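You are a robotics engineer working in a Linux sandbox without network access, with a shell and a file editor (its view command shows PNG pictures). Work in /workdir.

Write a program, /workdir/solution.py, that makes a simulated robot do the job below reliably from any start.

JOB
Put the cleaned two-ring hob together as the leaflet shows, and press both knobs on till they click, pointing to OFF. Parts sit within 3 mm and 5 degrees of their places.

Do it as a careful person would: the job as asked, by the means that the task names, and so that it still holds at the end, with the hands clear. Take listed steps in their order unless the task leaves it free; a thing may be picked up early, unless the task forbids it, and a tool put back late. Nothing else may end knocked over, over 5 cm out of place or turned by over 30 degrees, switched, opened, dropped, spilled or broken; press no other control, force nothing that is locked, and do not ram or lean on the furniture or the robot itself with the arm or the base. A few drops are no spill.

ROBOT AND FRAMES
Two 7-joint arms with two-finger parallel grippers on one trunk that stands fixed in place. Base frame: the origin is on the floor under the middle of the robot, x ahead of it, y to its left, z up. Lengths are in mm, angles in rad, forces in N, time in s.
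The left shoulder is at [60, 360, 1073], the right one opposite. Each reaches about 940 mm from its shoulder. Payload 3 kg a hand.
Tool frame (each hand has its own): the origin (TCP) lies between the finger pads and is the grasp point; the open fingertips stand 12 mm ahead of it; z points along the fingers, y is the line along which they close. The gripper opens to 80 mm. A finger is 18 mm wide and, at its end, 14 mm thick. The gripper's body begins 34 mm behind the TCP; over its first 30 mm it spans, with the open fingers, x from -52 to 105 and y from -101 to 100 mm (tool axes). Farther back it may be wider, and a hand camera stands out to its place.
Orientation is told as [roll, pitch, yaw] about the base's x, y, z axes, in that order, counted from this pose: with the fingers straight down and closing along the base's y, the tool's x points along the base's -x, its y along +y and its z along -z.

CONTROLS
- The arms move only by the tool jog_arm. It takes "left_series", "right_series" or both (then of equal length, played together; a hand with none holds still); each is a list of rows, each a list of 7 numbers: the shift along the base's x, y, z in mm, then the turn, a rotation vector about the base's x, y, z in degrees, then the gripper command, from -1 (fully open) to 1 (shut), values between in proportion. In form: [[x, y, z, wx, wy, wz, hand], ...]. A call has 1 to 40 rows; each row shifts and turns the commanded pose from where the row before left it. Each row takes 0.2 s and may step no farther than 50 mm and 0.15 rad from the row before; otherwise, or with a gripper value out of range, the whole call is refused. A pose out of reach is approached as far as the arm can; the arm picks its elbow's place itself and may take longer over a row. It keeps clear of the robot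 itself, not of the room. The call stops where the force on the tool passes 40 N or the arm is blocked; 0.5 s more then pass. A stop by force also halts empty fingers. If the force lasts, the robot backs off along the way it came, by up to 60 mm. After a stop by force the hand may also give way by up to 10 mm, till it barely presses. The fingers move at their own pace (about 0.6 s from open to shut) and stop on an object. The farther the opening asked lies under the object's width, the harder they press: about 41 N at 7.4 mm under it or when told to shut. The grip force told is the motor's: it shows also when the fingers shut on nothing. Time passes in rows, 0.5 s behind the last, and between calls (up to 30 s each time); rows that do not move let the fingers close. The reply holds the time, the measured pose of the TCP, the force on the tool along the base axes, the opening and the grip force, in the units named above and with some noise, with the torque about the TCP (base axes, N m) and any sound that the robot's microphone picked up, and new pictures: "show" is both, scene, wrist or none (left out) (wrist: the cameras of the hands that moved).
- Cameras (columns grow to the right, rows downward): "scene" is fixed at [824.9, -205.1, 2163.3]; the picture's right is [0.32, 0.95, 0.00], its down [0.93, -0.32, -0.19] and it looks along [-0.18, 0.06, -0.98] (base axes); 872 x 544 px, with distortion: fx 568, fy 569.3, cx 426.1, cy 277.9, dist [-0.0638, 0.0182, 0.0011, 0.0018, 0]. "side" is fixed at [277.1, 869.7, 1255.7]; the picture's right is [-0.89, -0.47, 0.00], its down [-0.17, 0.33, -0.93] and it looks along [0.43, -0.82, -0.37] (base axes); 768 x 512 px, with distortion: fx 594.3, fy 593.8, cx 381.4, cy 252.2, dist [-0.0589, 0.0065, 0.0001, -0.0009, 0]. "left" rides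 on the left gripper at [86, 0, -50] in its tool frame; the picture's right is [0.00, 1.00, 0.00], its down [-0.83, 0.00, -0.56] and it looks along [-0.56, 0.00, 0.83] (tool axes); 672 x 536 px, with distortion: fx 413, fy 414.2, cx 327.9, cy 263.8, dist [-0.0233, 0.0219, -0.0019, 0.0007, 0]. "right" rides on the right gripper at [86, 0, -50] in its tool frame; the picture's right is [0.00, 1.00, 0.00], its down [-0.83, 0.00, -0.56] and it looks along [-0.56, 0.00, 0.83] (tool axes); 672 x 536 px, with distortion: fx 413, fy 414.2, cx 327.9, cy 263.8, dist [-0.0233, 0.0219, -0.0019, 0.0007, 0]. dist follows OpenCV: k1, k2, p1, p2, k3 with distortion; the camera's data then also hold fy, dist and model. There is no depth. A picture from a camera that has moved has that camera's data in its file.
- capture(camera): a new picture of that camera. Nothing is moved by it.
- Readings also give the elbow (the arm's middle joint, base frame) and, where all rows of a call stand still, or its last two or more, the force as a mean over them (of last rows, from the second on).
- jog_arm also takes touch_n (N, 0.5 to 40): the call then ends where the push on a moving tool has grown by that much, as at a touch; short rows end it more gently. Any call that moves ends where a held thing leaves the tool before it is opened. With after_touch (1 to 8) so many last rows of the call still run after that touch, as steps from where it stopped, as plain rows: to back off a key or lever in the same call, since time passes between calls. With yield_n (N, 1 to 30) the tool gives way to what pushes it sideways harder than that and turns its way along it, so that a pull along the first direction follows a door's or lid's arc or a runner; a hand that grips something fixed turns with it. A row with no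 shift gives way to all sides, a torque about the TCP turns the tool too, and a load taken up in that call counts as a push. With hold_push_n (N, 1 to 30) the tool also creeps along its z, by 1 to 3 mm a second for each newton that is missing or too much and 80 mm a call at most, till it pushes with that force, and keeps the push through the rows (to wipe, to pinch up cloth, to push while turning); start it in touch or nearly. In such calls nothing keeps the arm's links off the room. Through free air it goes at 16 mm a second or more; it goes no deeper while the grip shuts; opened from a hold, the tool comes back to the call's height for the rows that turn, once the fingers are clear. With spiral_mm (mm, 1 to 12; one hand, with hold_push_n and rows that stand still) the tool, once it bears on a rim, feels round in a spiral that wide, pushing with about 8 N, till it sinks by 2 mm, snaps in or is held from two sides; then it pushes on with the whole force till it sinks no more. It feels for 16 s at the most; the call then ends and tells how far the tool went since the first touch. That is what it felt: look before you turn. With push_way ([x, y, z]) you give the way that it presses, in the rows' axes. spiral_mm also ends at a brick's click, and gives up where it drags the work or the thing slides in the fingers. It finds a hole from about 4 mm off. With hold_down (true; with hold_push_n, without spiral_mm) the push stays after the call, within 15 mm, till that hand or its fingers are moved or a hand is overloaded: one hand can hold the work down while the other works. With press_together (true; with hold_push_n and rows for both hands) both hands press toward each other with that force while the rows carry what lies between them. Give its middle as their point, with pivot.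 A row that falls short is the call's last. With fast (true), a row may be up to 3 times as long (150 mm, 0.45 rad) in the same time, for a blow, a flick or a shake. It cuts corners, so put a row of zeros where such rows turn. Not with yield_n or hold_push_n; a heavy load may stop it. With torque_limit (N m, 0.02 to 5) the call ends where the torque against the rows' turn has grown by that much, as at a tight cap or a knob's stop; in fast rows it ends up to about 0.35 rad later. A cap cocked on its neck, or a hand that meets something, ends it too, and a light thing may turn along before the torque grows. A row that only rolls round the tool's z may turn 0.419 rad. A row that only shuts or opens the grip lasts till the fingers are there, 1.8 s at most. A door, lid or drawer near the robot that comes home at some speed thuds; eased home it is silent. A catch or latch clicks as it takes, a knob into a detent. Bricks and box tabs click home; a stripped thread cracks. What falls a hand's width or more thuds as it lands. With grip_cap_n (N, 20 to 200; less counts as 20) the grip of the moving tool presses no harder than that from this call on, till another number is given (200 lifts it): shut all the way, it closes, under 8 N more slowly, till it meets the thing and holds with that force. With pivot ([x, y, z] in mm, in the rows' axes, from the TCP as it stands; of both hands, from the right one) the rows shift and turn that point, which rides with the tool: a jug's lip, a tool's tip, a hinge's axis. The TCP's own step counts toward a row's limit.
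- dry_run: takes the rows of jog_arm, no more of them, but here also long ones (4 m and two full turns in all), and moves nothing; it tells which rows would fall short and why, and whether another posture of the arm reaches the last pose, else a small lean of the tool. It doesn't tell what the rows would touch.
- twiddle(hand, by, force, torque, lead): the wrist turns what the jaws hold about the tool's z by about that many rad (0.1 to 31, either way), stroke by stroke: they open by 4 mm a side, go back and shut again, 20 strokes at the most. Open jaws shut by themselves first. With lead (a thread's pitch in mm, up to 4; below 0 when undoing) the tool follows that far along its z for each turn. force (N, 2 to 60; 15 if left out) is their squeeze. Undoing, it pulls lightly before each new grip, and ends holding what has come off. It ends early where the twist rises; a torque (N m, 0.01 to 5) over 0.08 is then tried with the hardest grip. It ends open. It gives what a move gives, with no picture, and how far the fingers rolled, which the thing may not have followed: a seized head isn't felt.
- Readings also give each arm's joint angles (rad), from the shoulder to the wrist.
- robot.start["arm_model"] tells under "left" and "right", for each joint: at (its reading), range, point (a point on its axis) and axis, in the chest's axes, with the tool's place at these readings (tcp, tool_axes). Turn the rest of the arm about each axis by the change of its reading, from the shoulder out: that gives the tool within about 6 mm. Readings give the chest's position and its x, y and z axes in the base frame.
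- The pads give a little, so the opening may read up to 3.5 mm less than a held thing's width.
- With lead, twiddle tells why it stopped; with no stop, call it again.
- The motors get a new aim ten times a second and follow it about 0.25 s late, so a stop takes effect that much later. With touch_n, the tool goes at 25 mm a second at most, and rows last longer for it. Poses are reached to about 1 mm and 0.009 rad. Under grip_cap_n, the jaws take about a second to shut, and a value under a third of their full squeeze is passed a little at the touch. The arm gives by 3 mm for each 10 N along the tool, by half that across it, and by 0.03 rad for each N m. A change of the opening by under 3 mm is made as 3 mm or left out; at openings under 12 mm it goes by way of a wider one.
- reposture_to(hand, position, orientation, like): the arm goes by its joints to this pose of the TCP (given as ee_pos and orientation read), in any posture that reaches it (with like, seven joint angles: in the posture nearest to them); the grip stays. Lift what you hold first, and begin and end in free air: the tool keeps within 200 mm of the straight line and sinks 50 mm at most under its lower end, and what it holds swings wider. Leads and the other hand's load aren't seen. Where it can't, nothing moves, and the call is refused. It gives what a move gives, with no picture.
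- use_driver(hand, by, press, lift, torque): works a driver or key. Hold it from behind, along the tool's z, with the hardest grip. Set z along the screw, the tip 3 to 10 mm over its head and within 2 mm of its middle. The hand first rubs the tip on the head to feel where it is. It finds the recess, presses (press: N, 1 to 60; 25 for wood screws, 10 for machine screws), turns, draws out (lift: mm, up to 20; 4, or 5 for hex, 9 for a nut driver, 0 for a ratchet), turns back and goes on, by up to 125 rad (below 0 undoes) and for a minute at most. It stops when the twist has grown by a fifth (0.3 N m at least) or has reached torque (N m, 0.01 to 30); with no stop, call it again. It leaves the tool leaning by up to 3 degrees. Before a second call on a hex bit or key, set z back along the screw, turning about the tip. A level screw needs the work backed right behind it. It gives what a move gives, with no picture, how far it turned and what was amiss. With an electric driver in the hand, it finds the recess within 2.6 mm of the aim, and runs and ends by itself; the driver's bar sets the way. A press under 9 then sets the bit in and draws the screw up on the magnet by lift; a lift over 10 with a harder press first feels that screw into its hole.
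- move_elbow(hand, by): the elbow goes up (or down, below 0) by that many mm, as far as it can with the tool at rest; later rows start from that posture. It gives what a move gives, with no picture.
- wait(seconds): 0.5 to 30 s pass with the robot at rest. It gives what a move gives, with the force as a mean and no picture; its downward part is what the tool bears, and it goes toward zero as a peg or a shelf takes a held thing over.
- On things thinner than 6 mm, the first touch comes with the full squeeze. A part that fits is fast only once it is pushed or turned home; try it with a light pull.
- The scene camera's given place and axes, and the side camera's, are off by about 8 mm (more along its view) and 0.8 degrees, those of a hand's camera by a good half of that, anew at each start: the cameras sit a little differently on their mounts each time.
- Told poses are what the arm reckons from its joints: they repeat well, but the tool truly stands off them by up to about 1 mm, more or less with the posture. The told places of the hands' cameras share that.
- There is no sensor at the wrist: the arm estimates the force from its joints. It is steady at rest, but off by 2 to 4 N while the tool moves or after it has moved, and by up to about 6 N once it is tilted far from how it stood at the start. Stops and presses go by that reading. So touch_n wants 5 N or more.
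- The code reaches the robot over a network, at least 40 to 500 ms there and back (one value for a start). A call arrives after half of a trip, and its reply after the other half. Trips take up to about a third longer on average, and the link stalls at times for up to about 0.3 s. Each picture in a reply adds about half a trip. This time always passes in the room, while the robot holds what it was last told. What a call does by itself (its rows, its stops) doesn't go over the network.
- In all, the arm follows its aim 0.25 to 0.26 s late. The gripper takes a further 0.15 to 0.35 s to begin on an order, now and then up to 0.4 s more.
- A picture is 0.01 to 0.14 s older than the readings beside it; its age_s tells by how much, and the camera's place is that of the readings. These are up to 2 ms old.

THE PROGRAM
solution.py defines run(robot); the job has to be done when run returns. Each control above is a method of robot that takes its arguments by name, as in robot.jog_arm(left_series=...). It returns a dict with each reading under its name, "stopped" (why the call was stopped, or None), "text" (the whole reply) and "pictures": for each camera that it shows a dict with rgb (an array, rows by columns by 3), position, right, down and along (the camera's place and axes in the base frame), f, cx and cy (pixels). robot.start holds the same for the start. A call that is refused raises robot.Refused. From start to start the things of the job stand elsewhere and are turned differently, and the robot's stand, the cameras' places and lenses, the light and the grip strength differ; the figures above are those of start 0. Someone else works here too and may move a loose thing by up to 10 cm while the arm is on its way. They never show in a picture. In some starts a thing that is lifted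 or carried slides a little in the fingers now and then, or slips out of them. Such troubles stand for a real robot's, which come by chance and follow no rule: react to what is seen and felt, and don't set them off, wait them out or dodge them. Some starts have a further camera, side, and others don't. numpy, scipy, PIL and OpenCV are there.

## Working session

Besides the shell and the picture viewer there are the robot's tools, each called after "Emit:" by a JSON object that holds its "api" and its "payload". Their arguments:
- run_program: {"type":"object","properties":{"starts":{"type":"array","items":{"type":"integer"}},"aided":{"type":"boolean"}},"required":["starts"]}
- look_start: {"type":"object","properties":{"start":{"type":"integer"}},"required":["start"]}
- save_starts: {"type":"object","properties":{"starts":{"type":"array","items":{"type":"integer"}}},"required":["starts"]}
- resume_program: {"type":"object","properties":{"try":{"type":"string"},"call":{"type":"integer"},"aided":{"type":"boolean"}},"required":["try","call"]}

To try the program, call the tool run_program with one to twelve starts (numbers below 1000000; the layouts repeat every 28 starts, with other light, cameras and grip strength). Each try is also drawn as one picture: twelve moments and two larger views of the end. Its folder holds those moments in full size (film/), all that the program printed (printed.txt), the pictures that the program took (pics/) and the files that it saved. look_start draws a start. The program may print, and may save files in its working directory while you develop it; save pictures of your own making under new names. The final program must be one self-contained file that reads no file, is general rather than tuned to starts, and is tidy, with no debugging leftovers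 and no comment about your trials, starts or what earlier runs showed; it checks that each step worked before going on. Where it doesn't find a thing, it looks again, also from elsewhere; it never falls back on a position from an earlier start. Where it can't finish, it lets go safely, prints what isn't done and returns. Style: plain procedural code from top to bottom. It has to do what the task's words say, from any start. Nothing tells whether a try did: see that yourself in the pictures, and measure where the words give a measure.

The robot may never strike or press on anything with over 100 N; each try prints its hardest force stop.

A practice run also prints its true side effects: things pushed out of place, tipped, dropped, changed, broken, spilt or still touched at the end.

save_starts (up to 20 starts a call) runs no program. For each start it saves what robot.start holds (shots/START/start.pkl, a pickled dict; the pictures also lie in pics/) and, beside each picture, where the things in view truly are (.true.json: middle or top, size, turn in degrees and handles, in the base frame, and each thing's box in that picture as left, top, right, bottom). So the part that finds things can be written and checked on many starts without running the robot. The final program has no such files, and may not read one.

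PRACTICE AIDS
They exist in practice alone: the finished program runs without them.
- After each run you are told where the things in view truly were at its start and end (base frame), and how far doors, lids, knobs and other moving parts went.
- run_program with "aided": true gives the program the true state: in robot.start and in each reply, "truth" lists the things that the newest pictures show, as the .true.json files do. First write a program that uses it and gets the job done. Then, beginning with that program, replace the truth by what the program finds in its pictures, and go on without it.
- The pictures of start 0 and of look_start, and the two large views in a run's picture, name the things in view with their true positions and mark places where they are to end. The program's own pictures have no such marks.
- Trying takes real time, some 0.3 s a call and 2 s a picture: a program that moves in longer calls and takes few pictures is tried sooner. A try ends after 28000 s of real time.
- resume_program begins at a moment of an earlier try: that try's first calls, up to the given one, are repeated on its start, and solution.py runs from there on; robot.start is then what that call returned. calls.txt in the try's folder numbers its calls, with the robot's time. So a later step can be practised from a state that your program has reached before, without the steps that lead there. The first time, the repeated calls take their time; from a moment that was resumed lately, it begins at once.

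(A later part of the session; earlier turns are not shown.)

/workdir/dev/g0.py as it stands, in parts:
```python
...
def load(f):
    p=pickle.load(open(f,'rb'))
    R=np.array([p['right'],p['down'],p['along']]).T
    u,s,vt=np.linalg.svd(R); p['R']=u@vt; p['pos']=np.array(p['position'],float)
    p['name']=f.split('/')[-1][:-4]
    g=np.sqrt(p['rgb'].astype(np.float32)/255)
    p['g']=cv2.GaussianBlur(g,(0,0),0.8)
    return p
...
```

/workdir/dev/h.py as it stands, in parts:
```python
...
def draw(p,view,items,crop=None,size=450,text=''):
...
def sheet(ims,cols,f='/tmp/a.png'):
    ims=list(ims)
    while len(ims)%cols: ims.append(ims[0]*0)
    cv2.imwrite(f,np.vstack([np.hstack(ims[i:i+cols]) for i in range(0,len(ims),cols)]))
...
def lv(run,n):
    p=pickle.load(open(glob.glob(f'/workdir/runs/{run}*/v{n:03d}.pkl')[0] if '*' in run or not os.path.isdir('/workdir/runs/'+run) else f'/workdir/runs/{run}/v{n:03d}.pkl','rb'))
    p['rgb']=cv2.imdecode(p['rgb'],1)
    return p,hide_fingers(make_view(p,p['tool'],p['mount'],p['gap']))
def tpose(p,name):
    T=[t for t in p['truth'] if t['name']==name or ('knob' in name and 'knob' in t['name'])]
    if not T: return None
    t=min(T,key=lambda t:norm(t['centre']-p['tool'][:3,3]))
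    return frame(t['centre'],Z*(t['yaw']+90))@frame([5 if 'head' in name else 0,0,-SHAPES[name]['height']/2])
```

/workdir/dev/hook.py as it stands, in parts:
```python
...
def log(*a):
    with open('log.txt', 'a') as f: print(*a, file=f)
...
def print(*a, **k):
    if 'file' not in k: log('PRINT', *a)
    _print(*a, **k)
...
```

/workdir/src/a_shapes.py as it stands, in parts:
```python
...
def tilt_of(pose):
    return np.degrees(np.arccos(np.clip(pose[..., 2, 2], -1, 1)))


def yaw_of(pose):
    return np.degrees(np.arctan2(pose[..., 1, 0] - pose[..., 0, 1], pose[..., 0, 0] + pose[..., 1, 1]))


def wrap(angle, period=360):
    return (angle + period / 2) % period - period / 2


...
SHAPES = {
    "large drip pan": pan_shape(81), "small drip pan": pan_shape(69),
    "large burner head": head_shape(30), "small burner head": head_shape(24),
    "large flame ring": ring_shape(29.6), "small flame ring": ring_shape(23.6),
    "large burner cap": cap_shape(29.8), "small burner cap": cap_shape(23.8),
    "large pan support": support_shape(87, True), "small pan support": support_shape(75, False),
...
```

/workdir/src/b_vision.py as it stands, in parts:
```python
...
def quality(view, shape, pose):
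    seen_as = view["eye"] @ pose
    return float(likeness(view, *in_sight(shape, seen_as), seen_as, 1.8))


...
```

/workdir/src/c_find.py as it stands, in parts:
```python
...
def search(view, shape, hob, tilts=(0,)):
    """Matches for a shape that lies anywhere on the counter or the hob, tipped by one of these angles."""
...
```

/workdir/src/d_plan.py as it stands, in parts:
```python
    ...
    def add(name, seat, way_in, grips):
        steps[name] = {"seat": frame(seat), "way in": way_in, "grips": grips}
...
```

```bash
cd /workdir && f(){ awk -v p="$2" '/^==/{on=index($0,p)>0} on' runs/015_start$1/log.txt | cut -c1-200 | head -${3:-40}; echo; }; f 1 "large pan support" 32; f 4 "wok" 24; f 10 "wok" 32;
```

```text
== large pan support call 184 t 420.2 cpu 64
   pick plan ('left', '(607.9,276.5,885.4 y42.4 t0.5)', 5, True, 'reach 465')
   look v50 q0.79 (643.6,307.6,823.2 y87.6 t0.2) moved [ 0.5 -0.7  0.4]  ERR [-0.4 -0.3  0.2] dyaw 1 ttilt 0
   pick plan ('left', '(609.1,276.0,886.3 y42.6 t0.2)', 5, True, 'reach 468')
      #189 l {'touch_n': 8} [608.8 275.6 885.7] F [0.0, 2.1, 1.4] gap 27.7  []
      #191 l {} [609.2 275.9 923. ] F [-2.7, -0.2, -2.8] gap 0.0 stopped in row 5 (left hand): the held thing left the tool; the commanded pose is now the measured one []
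      SHORT #191 left goal (609.1,276.0,926.3 y42.6 t0.2) now (609.2,275.9,923.0 y42.9 t0.1) q [0.583, 0.248, -0.435, 2.189, 0.157, 0.731, 0.791] elbow [204.0, 306.0, 1361.0] reach 472 ["left joints a
   hold v51 q0.05 gap 0.0 (643.7,307.8,860.0 y87.9 t0.1) change [0. 0. 0.] [-0.  0. -0.]  ERR [ 3.7  2.9 37. ] dyaw -0 ttilt 0
PRINT large pan support: the large pan support has slipped out of the hand
  survey ['large pan support'] [643.7 307.8 860. ]
  survey pics 52 52
      large pan support (639.5,305.2,823.1 y88.0 t0.5)
   pick plan ('left', '(604.7,273.1,885.8 y43.0 t0.5)', 5, True, 'reach 462')
   look v53 q0.78 (639.6,304.8,823.4 y88.1 t0.3) moved [ 0.  -0.4  0.4]  ERR [-0.4  0.   0.4] dyaw 0 ttilt 0
   pick plan ('left', '(605.3,273.0,886.6 y43.1 t0.3)', 5, True, 'reach 465')
      #201 l {'touch_n': 8} [605.6 273.3 886.5] F [0.2, 0.2, 0.7] gap 26.9  []
      #203 l {} [605.5 273.2 926.9] F [-0.3, 1.1, -2.2] gap 0.0 stopped in row 6 (left hand): the held thing left the tool; the commanded pose is now the measured one []
      SHORT #203 left goal (605.3,273.0,926.6 y43.1 t0.3) now (605.5,273.2,926.9 y43.0 t0.2) q [0.586, 0.232, -0.435, 2.199, 0.15, 0.738, 0.801] elbow [199.9, 308.0, 1363.0] reach 468 ["left joints al
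   hold v54 q0.02 gap 0.0 (639.8,305.0,863.8 y88.0 t0.2) change [0. 0. 0.] [ 0.  0. -0.]  ERR [ 7.9 14.2 40.8] dyaw -1 ttilt 0
PRINT large pan support: the large pan support has slipped out of the hand
  survey ['large pan support'] [639.8 305.  863.8]
  survey pics 55 55
      large pan support (630.9,291.1,823.0 y-0.6 t0.4)
   pick plan ('left', '(596.9,258.1,885.7 y44.4 t0.4)', 5, True, 'reach 458')
   look v56 q0.79 (631.1,290.8,823.2 y-0.6 t0.2) moved [ 0.3 -0.2  0.2]  ERR [-0.8 -0.1  0.2] dyaw 0 ttilt 0
   pick plan ('left', '(597.6,258.1,886.3 y44.4 t0.2)', 5, True, 'reach 460')
      #213 l {'touch_n': 8} [598.4 258.2 886.9] F [0.2, 0.7, -0.5] gap 27.3  []
   hold v57 q0.74 gap 5.1 (630.1,290.0,862.8 y-0.5 t0.3) change [-0.5 -0.6 -0.3] [-0.1 -0.   0.1]  ERR [ 0.1  0.1 -0.2] dyaw 0 ttilt 0
   hold v58 q0.73 gap 5.1 (729.5,49.5,927.8 y0.1 t0.1) change [-0.  -0.1  0. ] [-0.   0.1  0. ]  ERR [-0.5 -0.5  0.8] dyaw 0 ttilt 0
      #220 l {'touch_n': 6} [696.5  17.7 961.8] F [-1.7, -0.4, -4.2] gap 5.1 stopped in row 15 (left hand): the force on the tool changed by as much as was asked; the commanded pose now l []
   lowered to (696.2,17.4,961.0 y44.9 t0.1) miss [0.3 0.3 0.8] reach 641
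   look v59 q0.78 (729.1,50.0,897.5 y0.0 t0.0) moved [-0.1 -0.1 -1. ]  ERR [ 0.1  0.1 -0.5] dyaw 0 ttilt 0

== wok ring call 218 t 477.2 cpu 66
   pick plan ('right', '(788.7,-660.2,839.4 y60.0 t0.7)', 3, True, 'reach 698')
   look v58 q0.63 (842.1,-691.7,821.9 y0.0 t0.2) moved [-0.3 -0.5  0.9]  ERR [ 0.  -0.6 -1.4] dyaw 0 ttilt 0
   pick plan ('right', '(788.6,-660.8,840.7 y60.0 t0.2)', 3, True, 'reach 700')
      #222 r {'touch_n': 8} [ 788.9 -661.4  840.7] F [-0.1, 2.1, 2.4] gap 25.3  []
      #224 r {} [ 788.8 -660.6  880.3] F [-0.8, 2.4, -0.7] gap 0.0 stopped in row 5 (right hand): the held thing left the tool; the commanded pose is now the measured one []
      SHORT #224 right goal (788.6,-660.8,880.7 y60.0 t0.2) now (788.8,-660.6,880.3 y60.1 t0.4) q [-0.351, 1.044, -0.073, 0.929, 0.061, 1.169, -1.461] elbow [353.0, -474.1, 1160.9] reach 700 ["right j
   hold v59 q0.06 gap 0.0 (842.2,-691.5,861.4 y0.1 t0.4) change [-0.  0. -0.] [-0.  0.  0.]  ERR [ 1.3  0.6 38.1] dyaw 0 ttilt 0
PRINT wok ring: the wok ring has slipped out of the hand
  survey ['wok ring'] [ 842.2 -691.5  861.4]
  survey pics 60 60
      wok ring (840.8,-692.6,821.1 y0.0 t0.7)
   pick plan ('right', '(787.1,-661.7,839.4 y60.0 t0.7)', 3, True, 'reach 697')
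   look v61 q0.62 (840.6,-692.3,822.1 y0.0 t0.3) moved [-0.2  0.3  1. ]  ERR [-0.5 -0.3 -1.2] dyaw 0 ttilt 0
   pick plan ('right', '(787.0,-661.5,840.8 y60.0 t0.3)', 3, True, 'reach 698')
      #234 r {'touch_n': 8} [ 786.6 -661.1  840.6] F [-0.8, 1.1, 1.6] gap 24.5  []
   hold v62 q0.41 gap 3.5 (839.2,-691.7,863.0 y0.1 t0.7) change [-0.5 -0.1  0.5] [-0.2  0.8 -0. ]  ERR [ 0.3 -0.6 -0.3] dyaw 0 ttilt 0
   hold v63 q0.44 gap 2.9 (729.1,51.6,978.6 y15.0 t1.0) change [ 0.7  0.8 -5.5] [ 0.3 -0.4  0.2]  ERR [ 1.   0.4 -1.7] dyaw 0 ttilt 1
   hold v64 q0.45 gap 2.9 (729.2,50.3,984.0 y15.0 t0.2) change [ 0.   0.3 -0.2] [-0.2 -0.2  0.1]  ERR [ 1.1  1.3 -1.3] dyaw 0 ttilt 0
      #243 r {'touch_n': 6} [670.2  66.  986.1] F [1.4, 0.9, 4.0] gap 2.9  []
   lowered to (670.0,65.0,987.3 y74.8 t0.1) miss [ 0.2  1.  -1.2] reach 666
   look v65 q0.81 (729.3,49.2,963.3 y15.0 t0.2) moved [-0.4 -1.7  1.1]  ERR [ 0.3 -0.8 -1. ] dyaw 0 ttilt 0
   seat True (-0.1,-0.7,0.1 y15.0 t0.2)

== wok ring call 220 t 527.3 cpu 76
   pick plan ('right', '(808.1,-693.7,840.7 y59.9 t7.5)', 3, True, 'reach 706')
   look v60 q0.72 (861.7,-725.2,823.3 y-0.0 t0.3) moved [-0.4 -0.3  1. ]  ERR [-1.4 -0.1  0. ] dyaw 0 ttilt 0
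   pick plan ('right', '(807.8,-694.0,842.0 y60.0 t7.3)', 3, True, 'reach 707')
      #224 r {'touch_n': 8} [ 808.  -693.4  841.8] F [1.5, 0.5, 1.1] gap 24.6  []
   hold v61 q0.43 gap 2.9 (863.6,-724.6,868.8 y0.3 t7.3) change [ 0.7  1.5 -1.4] [ 0.9 -0.6  0.3]  ERR [ 1.2  1.  -1.5] dyaw 0 ttilt 7
   hold v62 q0.49 gap 2.9 (724.2,-51.3,982.8 y-58.9 t29.5) change [-2.7 -5.2 -1.6] [-25.4  15.2   0.9]  ERR [ 0.9 -1.3 -5. ] dyaw 0 ttilt 1
   hold v63 q0.17 gap 2.9 (729.1,-50.7,984.8 y-60.2 t0.1) change [-0.  0.  0.] [0. 0. 0.]  ERR [ 3.1 -0.7 -3.5] dyaw 0 ttilt 29
      SHORT #232 right goal (723.5,11.4,1000.1 y-1.2 t28.5) now (723.6,11.6,1004.5 y-1.4 t28.3) q [0.785, 0.557, -0.291, 1.623, -0.216, 0.576, 0.749] elbow [242.0, -211.0, 1300.0] reach 601 ["right jo
      #233 r {'touch_n': 6} [ 723.5   11.2 1001.3] F [-0.8, 1.3, 0.5] gap 2.9 stopped in row 4 (right hand): the force on the tool changed by as much as was asked; the commanded pose now l []
      #234 r {'touch_n': 8} [ 723.2   11.4 1000.9] F [-0.1, 0.6, 1.5] gap 2.9 stopped in row 6 (right hand): the force on the tool changed by as much as was asked; the commanded pose now l []
   lowered to (723.5,11.4,985.1 y-1.2 t28.5) miss [-0.3 -0.  15.8] reach 599
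      #235 r {'hold_push_n': 8, 'spiral_mm': 3} [728.   15.1 994.9] F [0.5, -0.2, -0.3] gap 2.9 stopped in row 10 (right hand): it sank and bears again, or is held from two sides; the commanded pose i
PRINT wok ring: the wok ring does not go down into its place
   hold v64 q0.44 gap 2.9 (738.9,-46.5,1002.7 y-58.6 t17.9) change [1.9 4.2 3.1] [ 17.8 -10.4  -0.2]  ERR [ 4.3 -0.2 -1.2] dyaw 0 ttilt 17
   hold v65 q0.49 gap 2.9 (729.4,-50.6,984.1 y-60.1 t0.2) change [-0.3 -0.  -0.4] [0.  0.4 0. ]  ERR [ 3.4 -0.6 -3.2] dyaw 0 ttilt 1
      #241 r {'touch_n': 6} [726.4  11.6 988.4] F [0.4, 1.7, -0.3] gap 2.9 stopped in row 8 (right hand): the force on the tool changed by as much as was asked; the commanded pose now l []
      #242 r {'touch_n': 8} [725.8  10.  983.5] F [1.6, 1.9, 2.5] gap 2.9  []
   lowered to (725.9,10.8,984.5 y-0.9 t8.2) miss [-0.1 -0.8 -1. ] reach 660
   look v66 q0.83 (725.7,-50.6,964.4 y-59.9 t0.1) moved [-3.4  0.7  1.4]  ERR [-0.2 -0.6  0.1] dyaw 0 ttilt 0
   look v67 q0.81 (726.0,-51.0,964.0 y-59.9 t0.3) moved [ 0.3 -0.4 -0.4]  ERR [ 0.1 -1.1 -0.3] dyaw 0 ttilt 0
   seat False (-3.0,-0.5,0.2 y-59.8 t0.3)
   pick plan ('left', '(725.9,10.6,983.2 y0.1 t0.3)', 3, True, 'reach 675')
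   look v68 q0.63 (726.7,-49.8,963.3 y-59.9 t0.1) moved [ 0.7  1.3 -0.7]  ERR [ 0.7  0.2 -1. ] dyaw 0 ttilt 0
   pick plan ('left', '(726.5,11.9,982.4 y0.1 t0.1)', 3, True, 'reach 674')
      #254 l {'touch_n': 8} [726.   11.6 982.5] F [3.3, 3.4, 3.1] gap 25.2  []
   hold v69 q0.49 gap 2.9 (712.6,-51.6,994.6 y-59.4 t30.4) change [ -5.4 -12.9  -8.6] [-26.3  15.6   0.3]  ERR [ -8.4  -2.6 -10.3] dyaw 0 ttilt 0
   hold v70 q0.15 gap 2.9 (729.3,-49.9,985.2 y-59.7 t0.1) change [0. 0. 0.] [0. 0. 0.]  ERR [ -1.7  -2.  -13.1] dyaw 0 ttilt 30
      #261 l {'touch_n': 6} [ 727.6   13.5 1005.9] F [-1.2, 3.7, 0.9] gap 2.9 stopped in row 5 (left hand): the force on the tool changed by as much as was asked; the commanded pose now li []
      #262 l {'touch_n': 8} [ 727.4   12.1 1005. ] F [-0.6, 4.1, 1.4] gap 2.9 stopped in row 6 (left hand): the force on the tool changed by as much as was asked; the commanded pose now li []
   lowered to (727.2,13.6,994.6 y-0.3 t30.6) miss [ 0.2 -1.5 10.4] reach 584
      #263 l {'hold_push_n': 8, 'spiral_mm': 3} [738.7  13.  993.5] F [0.3, 2.2, 3.3] gap 2.9 stopped in row 10 (left hand): it sank and bears again, or is held from two sides; the commanded pose is n
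```

```bash
cd /workdir && f(){ awk -v p="$2" '/^==/{on=index($0,p)>0} on' runs/015_start$1/log.txt | grep -v "pick plan" | cut -c1-180 | head -${3:-40}; echo; }; f 7 "small burner head" 60; f 7 "wok" 24; f 7 "right knob" 32;
```

```text
== small burner head call 93 t 256.0 cpu 54
   look v31 q0.74 (596.5,515.7,823.4 y164.9 t0.4) moved [-0.1 -0.4  1.3]  ERR [0.2 0.4 0.4] dyaw -0 ttilt 0
      #98 l {'touch_n': 8} [596.2 515.4 848.9] F [1.2, -0.1, 0.8] gap 69.9  []
   hold v32 q0.65 gap 46.9 (595.7,515.4,863.0 y164.6 t0.9) change [ 0.2  0.  -0.5] [ 0.8 -0.4 -0.6]  ERR [-0.4  0.3 -0.1] dyaw -0 ttilt 0
      #102 l {} [595.7 513.7 938.1] F [0.3, 0.8, 0.7] gap 33.4 stopped in row 4 (left hand): the held thing left the tool; the commanded pose is now the measured one []
      SHORT #102 left goal (675.0,-79.8,937.3 y40.5 t0.9) now (595.7,513.7,938.1 y-154.3 t0.6) q [-0.014, 0.208, -0.269, 2.183, 0.087, 0.75, -3.033] elbow [203.0, 384.1, 1365.9] re
PRINT small burner head: the left hand did not get where it was to go (stopped in row 4 (left hand): the held thing left the tool; the commanded pose is now the measured one)
   hold v33 q0.05 gap 0.0 (595.6,514.0,936.7 y165.0 t0.8) change [ 0.  0. -0.] [ 0. -0. -0.]  ERR [ -6.5  -4.1 113.7] dyaw -6 ttilt 42
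PRINT small burner head: the small burner head has slipped out of the hand
  survey ['small burner head'] [595.6 514.  936.7]
  survey pics 34 34
      small burner head (598.4,511.8,825.1 y-165.4 t41.4)
   look v35 q0.73 (596.5,511.9,829.2 y164.8 t42.4) moved [-1.9  0.1  4.1]  ERR [ 0.  -0.6  1.2] dyaw -6 ttilt 42
   look v36 q0.67 (596.5,513.1,828.7 y163.6 t42.2) moved [ 0.   1.2 -0.5]  ERR [0.1 0.3 0.7] dyaw -7 ttilt 42
   look v37 q0.70 (595.8,511.9,830.6 y164.8 t42.7) moved [-0.8 -1.1  1.9]  ERR [-0.7 -0.6  2.5] dyaw -6 ttilt 42
   look v38 q0.71 (596.8,512.8,828.8 y163.6 t42.2) moved [ 1.   0.9 -1.8]  ERR [0.3 0.1 0.8] dyaw -7 ttilt 42
   look v39 q0.67 (596.0,512.2,829.6 y164.3 t42.3) moved [-0.8 -0.6  0.9]  ERR [-0.4 -0.5  1.6] dyaw -7 ttilt 42
   look v40 q0.70 (596.7,512.9,828.9 y163.7 t41.9) moved [ 0.8  0.7 -0.7]  ERR [0.3 0.1 1. ] dyaw -7 ttilt 42
PRINT small burner head: the small burner head was not seen well enough to grip it
   look v41 q0.70 (596.1,511.9,830.3 y164.5 t42.6) moved [-0.7 -0.9  1.4]  ERR [-0.4 -0.6  2.2] dyaw -7 ttilt 42
   look v42 q0.68 (595.8,512.3,828.9 y162.3 t44.6) moved [-0.3  0.3 -1.4]  ERR [-0.3 -0.5  0.5] dyaw -9 ttilt 42
      #128 l {'touch_n': 8} [607.1 523.9 847.2] F [-0.8, -1.0, -1.2] gap 69.7  []
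   hold v43 q0.64 gap 46.9 (597.5,512.4,868.4 y163.5 t42.0) change [-1.1 -1.   0.7] [-1.9  2.4  0.6]  ERR [-0.   0.7  0.5] dyaw -8 ttilt 42
   hold v44 q0.63 gap 46.5 (676.1,-81.2,911.6 y-3.2 t2.7) change [-0.1  0.1 -0.1] [-1.5  1.8 -3. ]  ERR [ 0.6  0.5 -0.3] dyaw -0 ttilt 3
   hold v45 q0.57 gap 46.5 (622.0,129.1,911.4 y-0.0 t0.4) change [-0.   0.1 -0.1] [0.  0.1 0.1]  ERR [0.1 0.1 0.4] dyaw -0 ttilt 1
      #137 l {'touch_n': 6} [622.2 129.7 922.7] F [0.7, -0.2, -0.2] gap 46.5 stopped in row 7 (left hand): the force on the tool changed by as much as was asked; the commanded pose
   lowered to (621.4,130.0,922.4 y42.3 t2.6) miss [ 0.8 -0.3  0.3] reach 525
   look v46 q0.75 (624.6,124.7,898.1 y0.8 t0.4) moved [ 2.5 -4.8  0. ]  ERR [-0.4 -0.3  0.1] dyaw -0 ttilt 0
      #145 r {'touch_n': 8} [624.4 124.5 921.8] F [-0.1, -1.5, 0.9] gap 69.7  []
   hold v47 q0.70 gap 46.5 (624.2,124.0,938.2 y1.0 t0.5) change [-0.1 -0.2  1. ] [-0.2  0.8  0.2]  ERR [-0.7  0.   0.2] dyaw 0 ttilt 0
   hold v48 q0.71 gap 46.5 (728.7,-216.1,928.0 y-0.7 t0.3) change [-0.1  0.   0.1] [ 0.3 -0.1 -0.4]  ERR [-0.3 -0.  -0.1] dyaw -1 ttilt 1
      #152 r {'touch_n': 6} [ 728.5 -214.8  928.3] F [0.0, 0.1, 1.7] gap 46.5 stopped in row 12 (right hand): the force on the tool changed by as much as was asked; the commanded p
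   lowered to (728.8,-215.0,927.7 y0.1 t0.7) miss [-0.3  0.2  0.6] reach 597
   look v49 q0.80 (728.5,-214.5,904.0 y-0.5 t0.7) moved [-0.2  0.6 -0.4]  ERR [-0.6 -0.3 -0.1] dyaw 0 ttilt 0
   seat True (-0.4,0.7,0.2 y-0.5 t0.7)

== wok ring call 267 t 703.4 cpu 94
   look v78 q0.64 (870.5,-709.8,822.5 y-0.1 t0.3) moved [-1.9  0.1 -0. ]  ERR [ 0.4  0.1 -0.8] dyaw 0 ttilt 0
      #271 r {'touch_n': 8} [ 810.4 -693.9  841.5] F [0.7, -0.1, 2.1] gap 24.9  []
   hold v79 q0.43 gap 3.6 (872.0,-709.1,870.0 y0.2 t7.1) change [-0.1  1.1 -0.7] [0.4 0.1 0.2]  ERR [ 0.5  1.1 -1.4] dyaw 0 ttilt 7
      #275 r {} [ 753.8 -504.7  931.3] F [0.3, -0.2, 0.5] gap 0.0 stopped in row 10 (right hand): the held thing left the tool; the commanded pose is now the measured one []
      SHORT #275 right goal (669.7,65.1,1004.3 y74.7 t0.4) now (753.8,-504.7,931.3 y74.6 t5.7) q [-0.25, 0.585, 0.052, 1.625, -0.042, 0.833, -1.484] elbow [297.0, -416.0, 1291.0] r
PRINT wok ring: the right hand did not get where it was to go (stopped in row 10 (right hand): the held thing left the tool; the commanded pose is now the measured one)
   hold v80 q0.03 gap 0.0 (814.8,-520.5,942.5 y-0.1 t5.5) change [0. 0. 0.] [-0. -0.  0.]  ERR [-24.3  56.7 119.1] dyaw 0 ttilt 0
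PRINT wok ring: the wok ring has slipped out of the hand
  survey ['wok ring'] [ 814.8 -520.5  942.5]
  survey pics 81 81
      wok ring (839.0,-577.4,822.4 y-0.1 t1.1)
   look v82 q0.66 (836.8,-576.4,823.1 y-0.1 t0.1) moved [-2.2  1.1  0.7]  ERR [-1.2  0.6 -0.2] dyaw 0 ttilt 0
      #286 r {'touch_n': 8} [ 793.3 -620.   842.8] F [-0.3, 0.1, 0.8] gap 25.5  []
   hold v83 q0.43 gap 3.6 (836.7,-576.8,862.9 y0.0 t0.7) change [-0.6  0.1 -0.3] [ 0.2  0.5 -0. ]  ERR [-0.2  1.1  0.6] dyaw 0 ttilt 0
   hold v84 q0.43 gap 3.6 (731.0,48.7,983.4 y44.8 t1.1) change [ 0.9 -1.1 -1.2] [-0.4 -0.9 -0.2]  ERR [ 0.8 -0.4 -0.9] dyaw 0 ttilt 1
      #293 r {'touch_n': 6} [729.1 -11.8 983.9] F [0.4, 0.6, 4.7] gap 3.6  []
   lowered to (728.5,-11.4,984.3 y0.2 t0.4) miss [ 0.6 -0.4 -0.4] reach 678
   look v85 q0.82 (728.7,49.4,964.6 y44.8 t0.2) moved [-1.3 -0.1  1.1]  ERR [-0.3  0.4  0.3] dyaw 0 ttilt 0
   seat True (-0.5,-0.5,0.9 y44.8 t0.2)

== right knob call 331 t 852.8 cpu 102
   look v93 q0.85 (697.5,-612.7,823.1 y127.7 t0.2) moved [-3.9  2.   4.9]  ERR [-0.6  0.2  0.5] dyaw -0 ttilt 0
      #335 r {'touch_n': 8} [ 698.1 -613.2  849. ] F [-0.2, -0.6, 0.8] gap 33.8  []
   hold v94 q0.69 gap 11.2 (697.0,-612.3,862.7 y127.6 t0.9) change [ 0.9 -0.2 -0. ] [-0.5 -0.4 -0.3]  ERR [-0.1  0.4  0. ] dyaw -0 ttilt 1
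      #339 r {} [ 651.6 -380.9  938.4] F [0.1, -1.0, 1.2] gap 0.0 stopped in row 14 (right hand): the held thing left the tool; the commanded pose is now the measured one ['heard: 
      SHORT #339 right goal (600.3,-119.2,948.7 y0.2 t0.6) now (651.6,-380.9,938.4 y67.8 t0.3) q [-0.159, 0.295, 0.127, 2.044, -0.044, 0.806, -1.19] elbow [230.3, -377.1, 1351.9] r
PRINT right knob: the right hand did not get where it was to go (stopped in row 14 (right hand): the held thing left the tool; the commanded pose is now the measured one)
   hold v95 q0.04 gap 0.0 (651.7,-380.1,937.4 y67.6 t0.7) change [0. 0. 0.] [-0.  0.  0.]  ERR [ -8.5  39.7 114.8] dyaw -10 ttilt 0
PRINT right knob: the right knob has slipped out of the hand
  survey ['right knob'] [ 651.7 -380.1  937.4]
  survey pics 96 96
      right knob (662.3,-419.9,821.0 y77.0 t1.0)
   look v97 q0.85 (660.5,-419.8,823.2 y78.4 t0.4) moved [-1.8  0.1  2.2]  ERR [0.5 0.3 0.6] dyaw 0 ttilt 0
      #350 r {'touch_n': 8} [ 661.4 -419.7  849.2] F [0.1, 0.0, 0.7] gap 34.0  []
   hold v98 q0.78 gap 11.2 (660.8,-420.5,863.5 y78.7 t0.5) change [-0.5 -0.2  0.3] [-0.4 -0.1  0.2]  ERR [-0.2 -0.3  0.8] dyaw -0 ttilt 0
   hold v99 q0.81 gap 11.0 (601.2,-118.7,919.8 y-0.0 t0.6) change [ 0.4  0.3 -2.8] [ 0.6 -0.2 -0.2]  ERR [-0.8  0.2  0.1] dyaw -0 ttilt 0
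      #357 r {'touch_n': 6} [ 601.3 -119.6  930.3] F [-0.4, 0.5, 0.4] gap 11.0 stopped in row 10 (right hand): the force on the tool changed by as much as was asked; the commanded 
   lowered to (601.4,-119.1,928.3 y-0.1 t0.3) miss [-0.1 -0.5  2. ] reach 510
      #358 r {'hold_push_n': 24} [ 601.  -120.   929.1] F [-11.4, -5.3, 23.7] gap 11.0  ['heard: snap']
      SHORT #360 right goal (601.1,-120.0,954.1 y0.0 t0.2) now (601.7,-119.0,943.2 y0.0 t0.6) q [0.281, 0.293, 0.145, 2.03, -0.065, 0.831, 0.464] elbow [220.1, -301.9, 1352.0] reac
   look v100 q0.90 (601.3,-120.0,900.1 y0.1 t0.5) moved [ 0.6  0.  -0.5]  ERR [ 0.2  0.  -0.6] dyaw 0 ttilt 0
   seat True (0.3,-0.8,0.4 y0.1 t0.5)
PRINT The hob is put together.
end call 364 cpu 106
```

```bash
cd /workdir && export OMP_NUM_THREADS=1 && cat > /tmp/k.py <<'E'
exec(open('/workdir/dev/h.py').read())
ims=[]
for run,n in (('8',38),('8',39),('8',40),('9',39),('9',40),('9',41),('10',61),('10',62),('10',69)):
    p,v=lv('015_start'+run,n); name=p['held'][1] if p['held'] else ('small flame ring' if run=='8' else 'large flame ring')
    T=tpose(p,name)
    if p['held'] and n in(61,): T=p['tool']@inv(p['held'][2])
    ims.append(draw(p,v,[(SHAPES[name],T)],False,520,run+' v%d q%.2f'%(n,quality(v,SHAPES[name],T))))
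sheet(ims,3)
E
python /tmp/k.py
```

```text
(no output)
```

View /tmp/a.png

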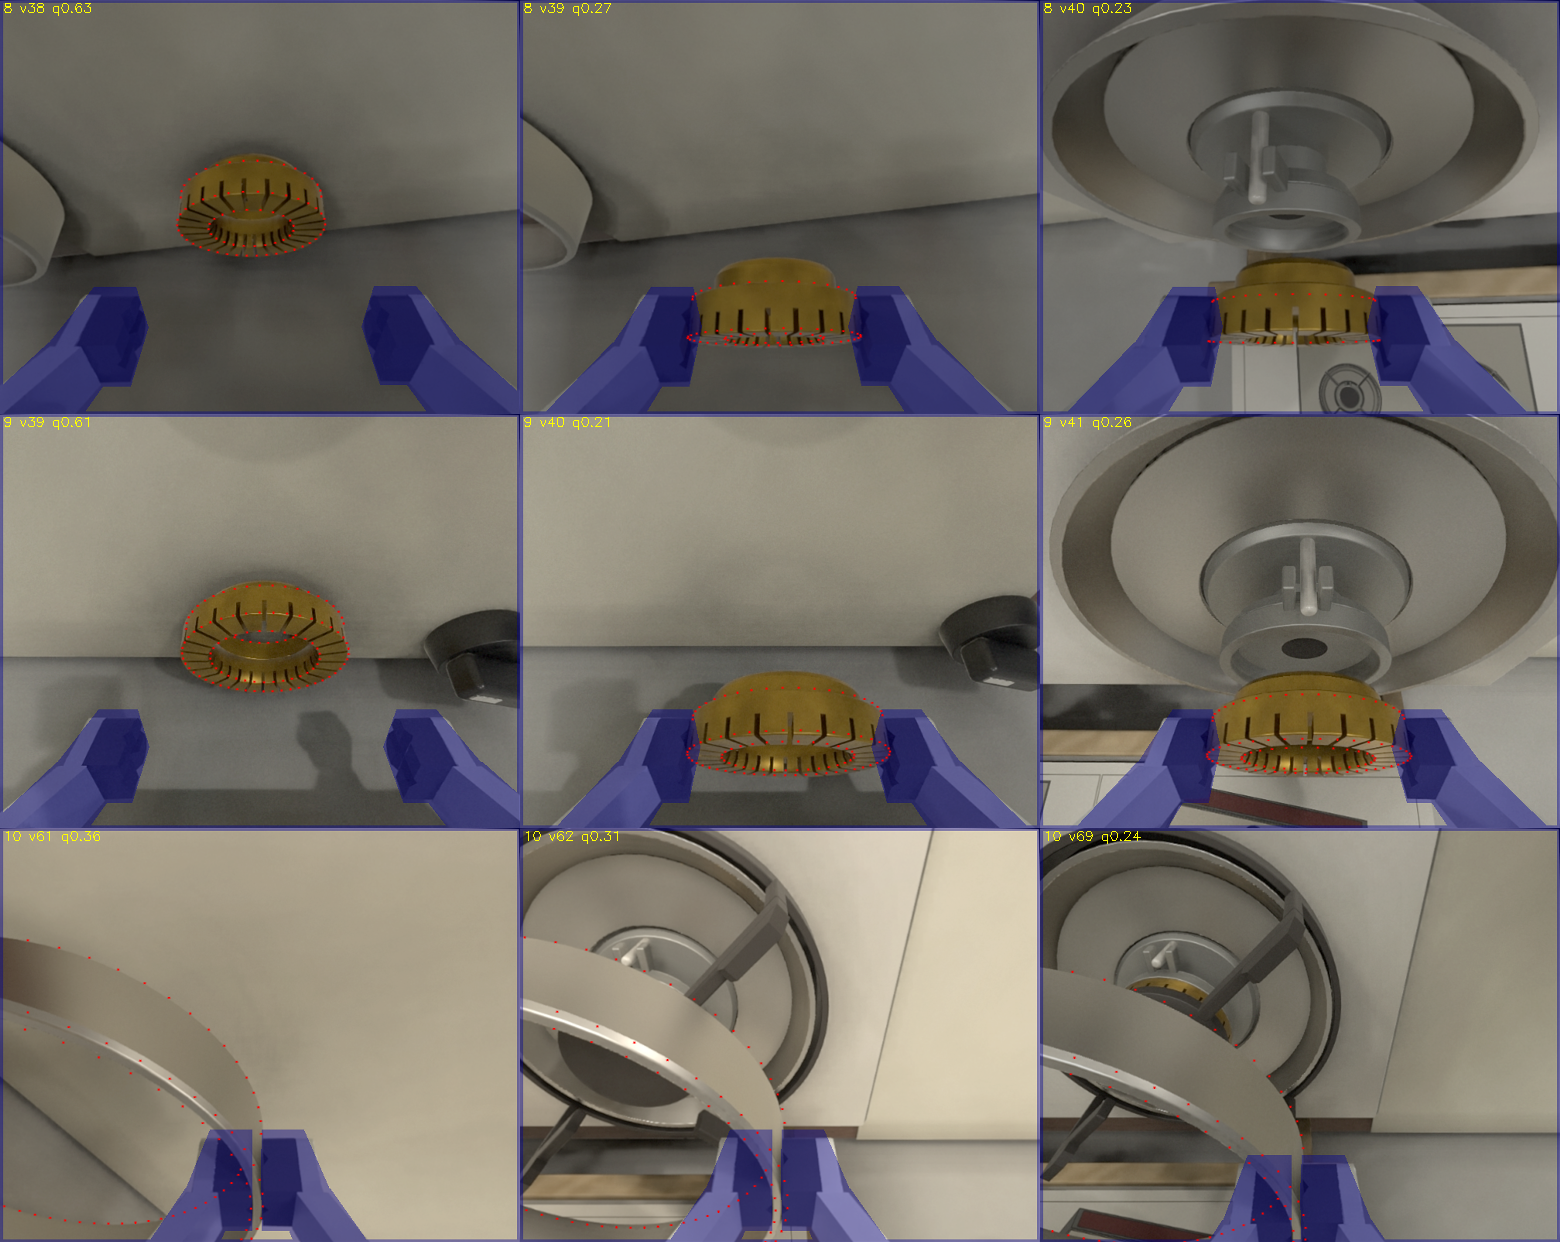

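```bash
cd /workdir && export OMP_NUM_THREADS=1 && cat > /tmp/k.py <<'E'
exec(open('/workdir/dev/h.py').read())
ims=[]
for run,n in (('10',62),('10',66),('10',65),('4',63)):
    p,v=lv('015_start'+run,n); name='wok ring'
    T=tpose(p,name)
    if p['held'] and n !=62: T=p['tool']@inv(p['held'][2])
    print(inv(p['tool'])@T)
    ims.append(draw(p,v,[(SHAPES[name],T)],False,760,run+' v%d q%.2f'%(n,quality(v,SHAPES[name],T))))
sheet(ims,2)
E
python /tmp/k.py
```

```text
[[  0.86  -0.5   -0.02   0.62]
 [  0.5    0.87   0.   -60.5 ]
 [  0.01  -0.01   1.   -18.59]
 [  0.     0.     0.     1.  ]]
[[   0.87   -0.5     0.     24.44]
 [   0.5     0.87    0.      0.37]
 [  -0.     -0.      1.   -124.85]
 [   0.      0.      0.      1.  ]]
[[  0.51   0.85   0.14   1.36]
 [ -0.86   0.51  -0.01 -61.17]
 [ -0.08  -0.12   0.99 -21.58]
 [  0.     0.     0.     1.  ]]
[[  0.5    0.87   0.01  -0.33]
 [ -0.87   0.5   -0.01 -61.26]
 [ -0.01  -0.     1.   -18.49]
 [  0.     0.     0.     1.  ]]
```

View /tmp/a.png

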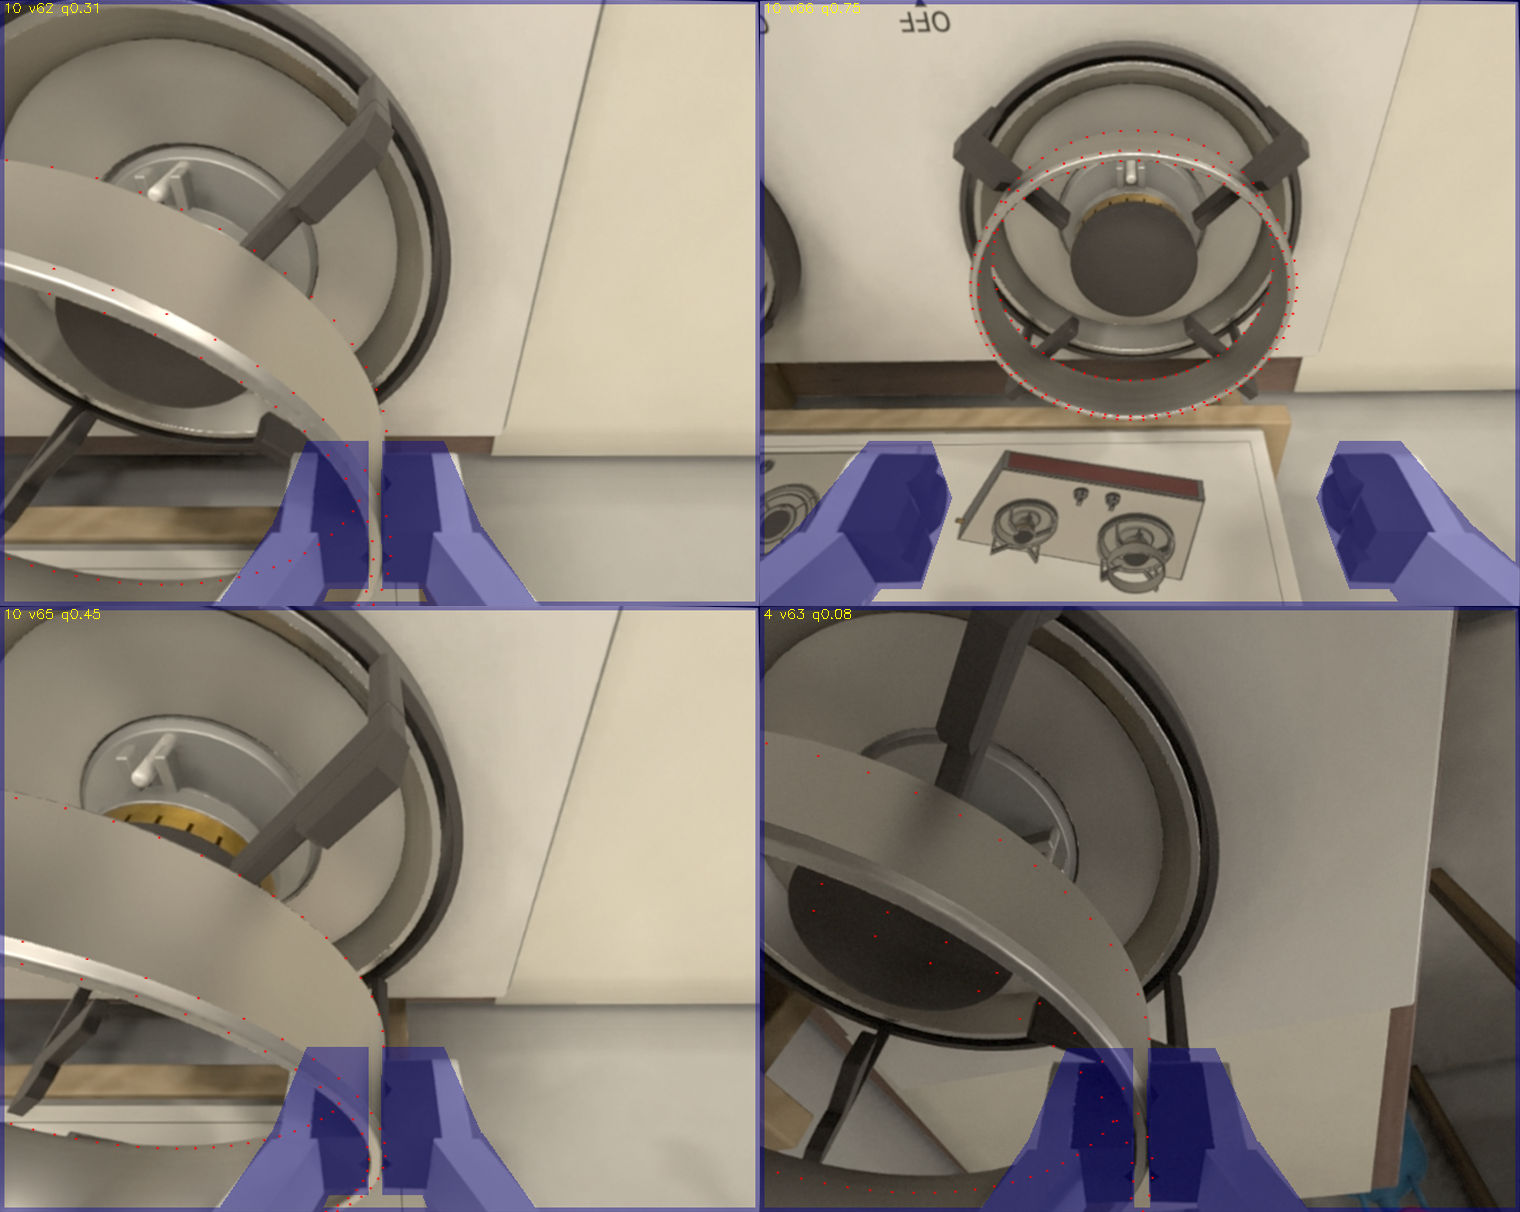

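```bash
cd /workdir && export OMP_NUM_THREADS=1 && cat > dev/t_slide.py <<'E'
exec(open('/workdir/dev/h.py').read())
for r in sys.argv[1:]:
  for d in sorted(glob.glob(f'/workdir/runs/{r}*')):
    last=None
    for f in sorted(glob.glob(d+'/v*.pkl')):
        p=pickle.load(open(f,'rb'))
        if not p['held'] or not p['truth'] or p['gap']<.6: last=None; continue
        name=p['held'][1]; T=[t for t in p['truth'] if t['name']==name or ('knob' in name and 'knob' in t['name'])]
        if not T: continue
        t=min(T,key=lambda t:norm(t['centre']-p['tool'][:3,3])); c=(inv(p['tool'])@np.r_[t['centre'],1])[:3]
        rel=wrap(t['yaw']-yaw_of(p['tool']))
        if last and last[0]==name and (norm(c-last[1])>2.2 or abs(wrap(rel-last[2]))>2.5): print(d[-12:],f[-8:-4],name,c-last[1],'yaw %.0f'%wrap(rel-last[2]),'tilt',last[3],t['tilt'],'hand tilt %.0f %.0f'%(last[4],tilt_of(p['tool'])),'gap',last[5],p['gap'])
        last=name,c,rel,t['tilt'],tilt_of(p['tool']),p['gap']
E
python dev/t_slide.py 015 012 011; python - <<'E'
import pickle
p=pickle.load(open('/workdir/runs/015_start5/v055.pkl','rb')); print([t for t in p['truth'] if 'small burner cap' in t['name']])
E
grep -h "left the tool" runs/015*/log.txt | grep "^      #" | cut -c1-250
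```

```text
s/015_start1 v044 large burner cap [ 0.29  0.75 -4.9 ] yaw -3 tilt 0 0 hand tilt 0 0 gap 58.9 58.1
/015_start10 v063 wok ring [-0.01 -0.63 -0.4 ] yaw -4 tilt 1 29 hand tilt 1 29 gap 2.9 2.9
/015_start10 v070 wok ring [-0.35 -0.66  0.13] yaw -3 tilt 0 30 hand tilt 0 31 gap 2.9 2.9
s/015_start3 v054 large pan support [-1.54  0.88 -3.13] yaw 0 tilt 0 3 hand tilt 0 0 gap 4.9 4.9
s/015_start3 v062 wok ring [ 0.12 -0.06 -1.84] yaw -3 tilt 0 0 hand tilt 0 0 gap 3.5 3.0
s/015_start4 v044 large burner cap [-1.25  0.52 -0.6 ] yaw -3 tilt 0 0 hand tilt 0 0 gap 59.0 58.7
s/015_start4 v063 wok ring [-0.15  0.22 -4.08] yaw 3 tilt 0 1 hand tilt 0 1 gap 3.5 2.9
s/015_start5 v021 large drip pan [-0.49  1.81 -1.76] yaw -3 tilt 11 1 hand tilt 13 25 gap 2.3 2.1
s/015_start5 v030 large burner head [-0.81  0.13 -0.33] yaw -5 tilt 34 0 hand tilt 24 11 gap 58.8 58.8
s/015_start6 v048 large burner cap [-0.32 -0.42  0.3 ] yaw -5 tilt 0 0 hand tilt 0 0 gap 59.2 58.7
s/015_start6 v066 wok ring [-0.2   0.62 -1.62] yaw -4 tilt 0 0 hand tilt 1 0 gap 3.8 3.4
s/015_start6 v073 left knob [ 0.22 -0.42 -4.2 ] yaw -0 tilt 0 0 hand tilt 1 1 gap 11.3 11.2
s/015_start7 v029 large burner head [0.38 0.24 0.44] yaw 3 tilt 0 1 hand tilt 0 1 gap 59.1 58.7
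s/015_start7 v044 small burner head [-0.02 -0.1   0.96] yaw -10 tilt 42 3 hand tilt 37 5 gap 46.9 46.5
s/015_start7 v060 small flame ring [ 0.18  0.11 -3.01] yaw 0 tilt 0 1 hand tilt 1 0 gap 46.7 46.7
s/015_start7 v091 left knob [ 0.89  0.2  -2.51] yaw 0 tilt 0 0 hand tilt 0 1 gap 11.2 11.2
s/015_start7 v099 right knob [ 0.7   0.08 -2.1 ] yaw -1 tilt 0 0 hand tilt 1 0 gap 11.2 11.0
s/015_start8 v040 small flame ring [ 0.89 -0.07 -0.16] yaw -4 tilt 0 6 hand tilt 28 34 gap 47.4 46.6
s/015_start9 v033 small burner head [ 0.79  0.2  -6.08] yaw -1 tilt 0 3 hand tilt 0 0 gap 46.8 46.6
/012_start27 v025 large burner head [ 2.09 -0.01  0.18] yaw 5 tilt 0 1 hand tilt 0 0 gap 59.3 58.5
s/012_start5 v021 large drip pan [ -0.38   3.28 -11.57] yaw -0 tilt 15 5 hand tilt 7 21 gap 1.3 1.0
[{'name': 'small burner cap', 'centre': [742.0, -531.0, 830.0], 'size': [48.0, 48.0, 14.0], 'yaw': -98.0, 'tilt': 180, 'foot_top_z': [823.0, 837.0]}]
      #84 r {} [ 577.3 -647.3  887.2] F [0.2, -1.2, -0.1] gap 47.9 stopped in row 5 (right hand): the held thing left the tool; the commanded pose is now the measured one []
      #191 l {} [609.2 275.9 923. ] F [-2.7, -0.2, -2.8] gap 0.0 stopped in row 5 (left hand): the held thing left the tool; the commanded pose is now the measured one []
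      #203 l {} [605.5 273.2 926.9] F [-0.3, 1.1, -2.2] gap 0.0 stopped in row 6 (left hand): the held thing left the tool; the commanded pose is now the measured one []
      #224 r {} [ 788.8 -660.6  880.3] F [-0.8, 2.4, -0.7] gap 0.0 stopped in row 5 (right hand): the held thing left the tool; the commanded pose is now the measured one []
      #186 r {} [ 721.1 -518.6  930.6] F [0.4, 0.1, -0.7] gap 0.0 stopped in row 10 (right hand): the held thing left the tool; the commanded pose is now the measured one []
      #102 l {} [595.7 513.7 938.1] F [0.3, 0.8, 0.7] gap 33.4 stopped in row 4 (left hand): the held thing left the tool; the commanded pose is now the measured one []
      #275 r {} [ 753.8 -504.7  931.3] F [0.3, -0.2, 0.5] gap 0.0 stopped in row 10 (right hand): the held thing left the tool; the commanded pose is now the measured one []
      #339 r {} [ 651.6 -380.9  938.4] F [0.1, -1.0, 1.2] gap 0.0 stopped in row 14 (right hand): the held thing left the tool; the commanded pose is now the measured one ['heard: thud']
```

```bash
cd /workdir && export OMP_NUM_THREADS=1 && cat > dev/t_moved.py <<'E'
exec(open('/workdir/dev/h.py').read())
import re
for r in sys.argv[1:]:
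  for d in sorted(glob.glob(f'/workdir/runs/{r}*')):
    last={}; marks=[]
    if not os.path.exists(d+'/log.txt'): continue
    for l in open(d+'/log.txt'):
        if l.startswith('=='): marks.append((int(re.search(r'call (\d+)',l)[1]),l[3:l.index(' call')]))
    touched=set()
    for f in sorted(glob.glob(d+'/v*.pkl')):
        p=pickle.load(open(f,'rb'))
        if not p.get('truth') or 'call' not in p: continue
        cur=([n for c,n in marks if c<=p['call']] or ['setup'])[-1]
        if p['held']: touched.add(p['held'][1].replace('left ','').replace('right ',''))
        for t in p['truth']:
            n=t['name']
            if 'knob' in n: n='knob'+('L' if t['centre'][1]>-130 else 'R')
            if not (n in SHAPES or 'knob' in n) or n in touched or ('knob' in n and 'knob' in touched): continue
            c=np.array(t['centre'])
            if n in last and norm(c-last[n][0])>4: print(d[-11:],n,last[n][0],'->',c-last[n][0],'between',last[n][1:],'and',f[-8:-4],cur,'tool',p['tool'][:3,3])
            last[n]=c,f[-8:-4],cur
E
python dev/t_moved.py 015 012 011 007
```

```text
015_start10 large flame ring [685. 408. 832.] -> [-74. -38.   0.] between ('v033', 'large flame ring') and v034 large flame ring tool [687.2 409.2 876. ]
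/015_start3 small flame ring [ 684. -711.  832.] -> [-55.  39.   0.] between ('v037', 'small flame ring') and v038 small flame ring tool [ 686.3 -711.7  876.1]
/015_start5 knobR [ 705. -605.  837.] -> [-6. -8.  0.] between ('v052', 'small burner cap') and v053 small burner cap tool [ 720.8 -518.6  955.5]
/015_start6 small burner cap [ 637. -775.  827.] -> [-63.   1.   0.] between ('v049', 'small burner cap') and v050 small burner cap tool [ 636.2 -774.7  874.2]
/015_start7 large flame ring [692. 440. 832.] -> [-78.  18.   0.] between ('v049', 'large flame ring') and v050 large flame ring tool [694.3 439.  876.2]
```

```bash
cd /workdir && export OMP_NUM_THREADS=1 && cat > /tmp/k.py <<'E'
exec(open('/workdir/dev/h.py').read())
ims=[]
for run,n in (('5',51),('5',54),('5',55),('5',56),('5',57),('5',58),('3',49),('3',52)):
    p,v=lv('015_start'+run,n); name='small burner cap'
    T=tpose(p,name)
    sh=dict(SHAPES[name]); sh['all']=(sh['all'][0][::6],{})
    ims.append(draw(p,v,[(sh,T)],True,380,run+' v%d q%.2f'%(n,quality(v,SHAPES[name],T))))
sheet(ims,4)
E
python /tmp/k.py; cp start0/pics/000_scene.png /tmp/s.png
```

```text
Traceback (most recent call last):
  File "/tmp/k.py", line 8, in <module>
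    sheet(ims,4)
    ~~~~~^^^^^^^
  File "<string>", line 30, in sheet
ValueError: all the input array dimensions except for the concatenation axis must match exactly, but along dimension 0, the array at index 0 has size 380 and the array at index 3 has size 303
```

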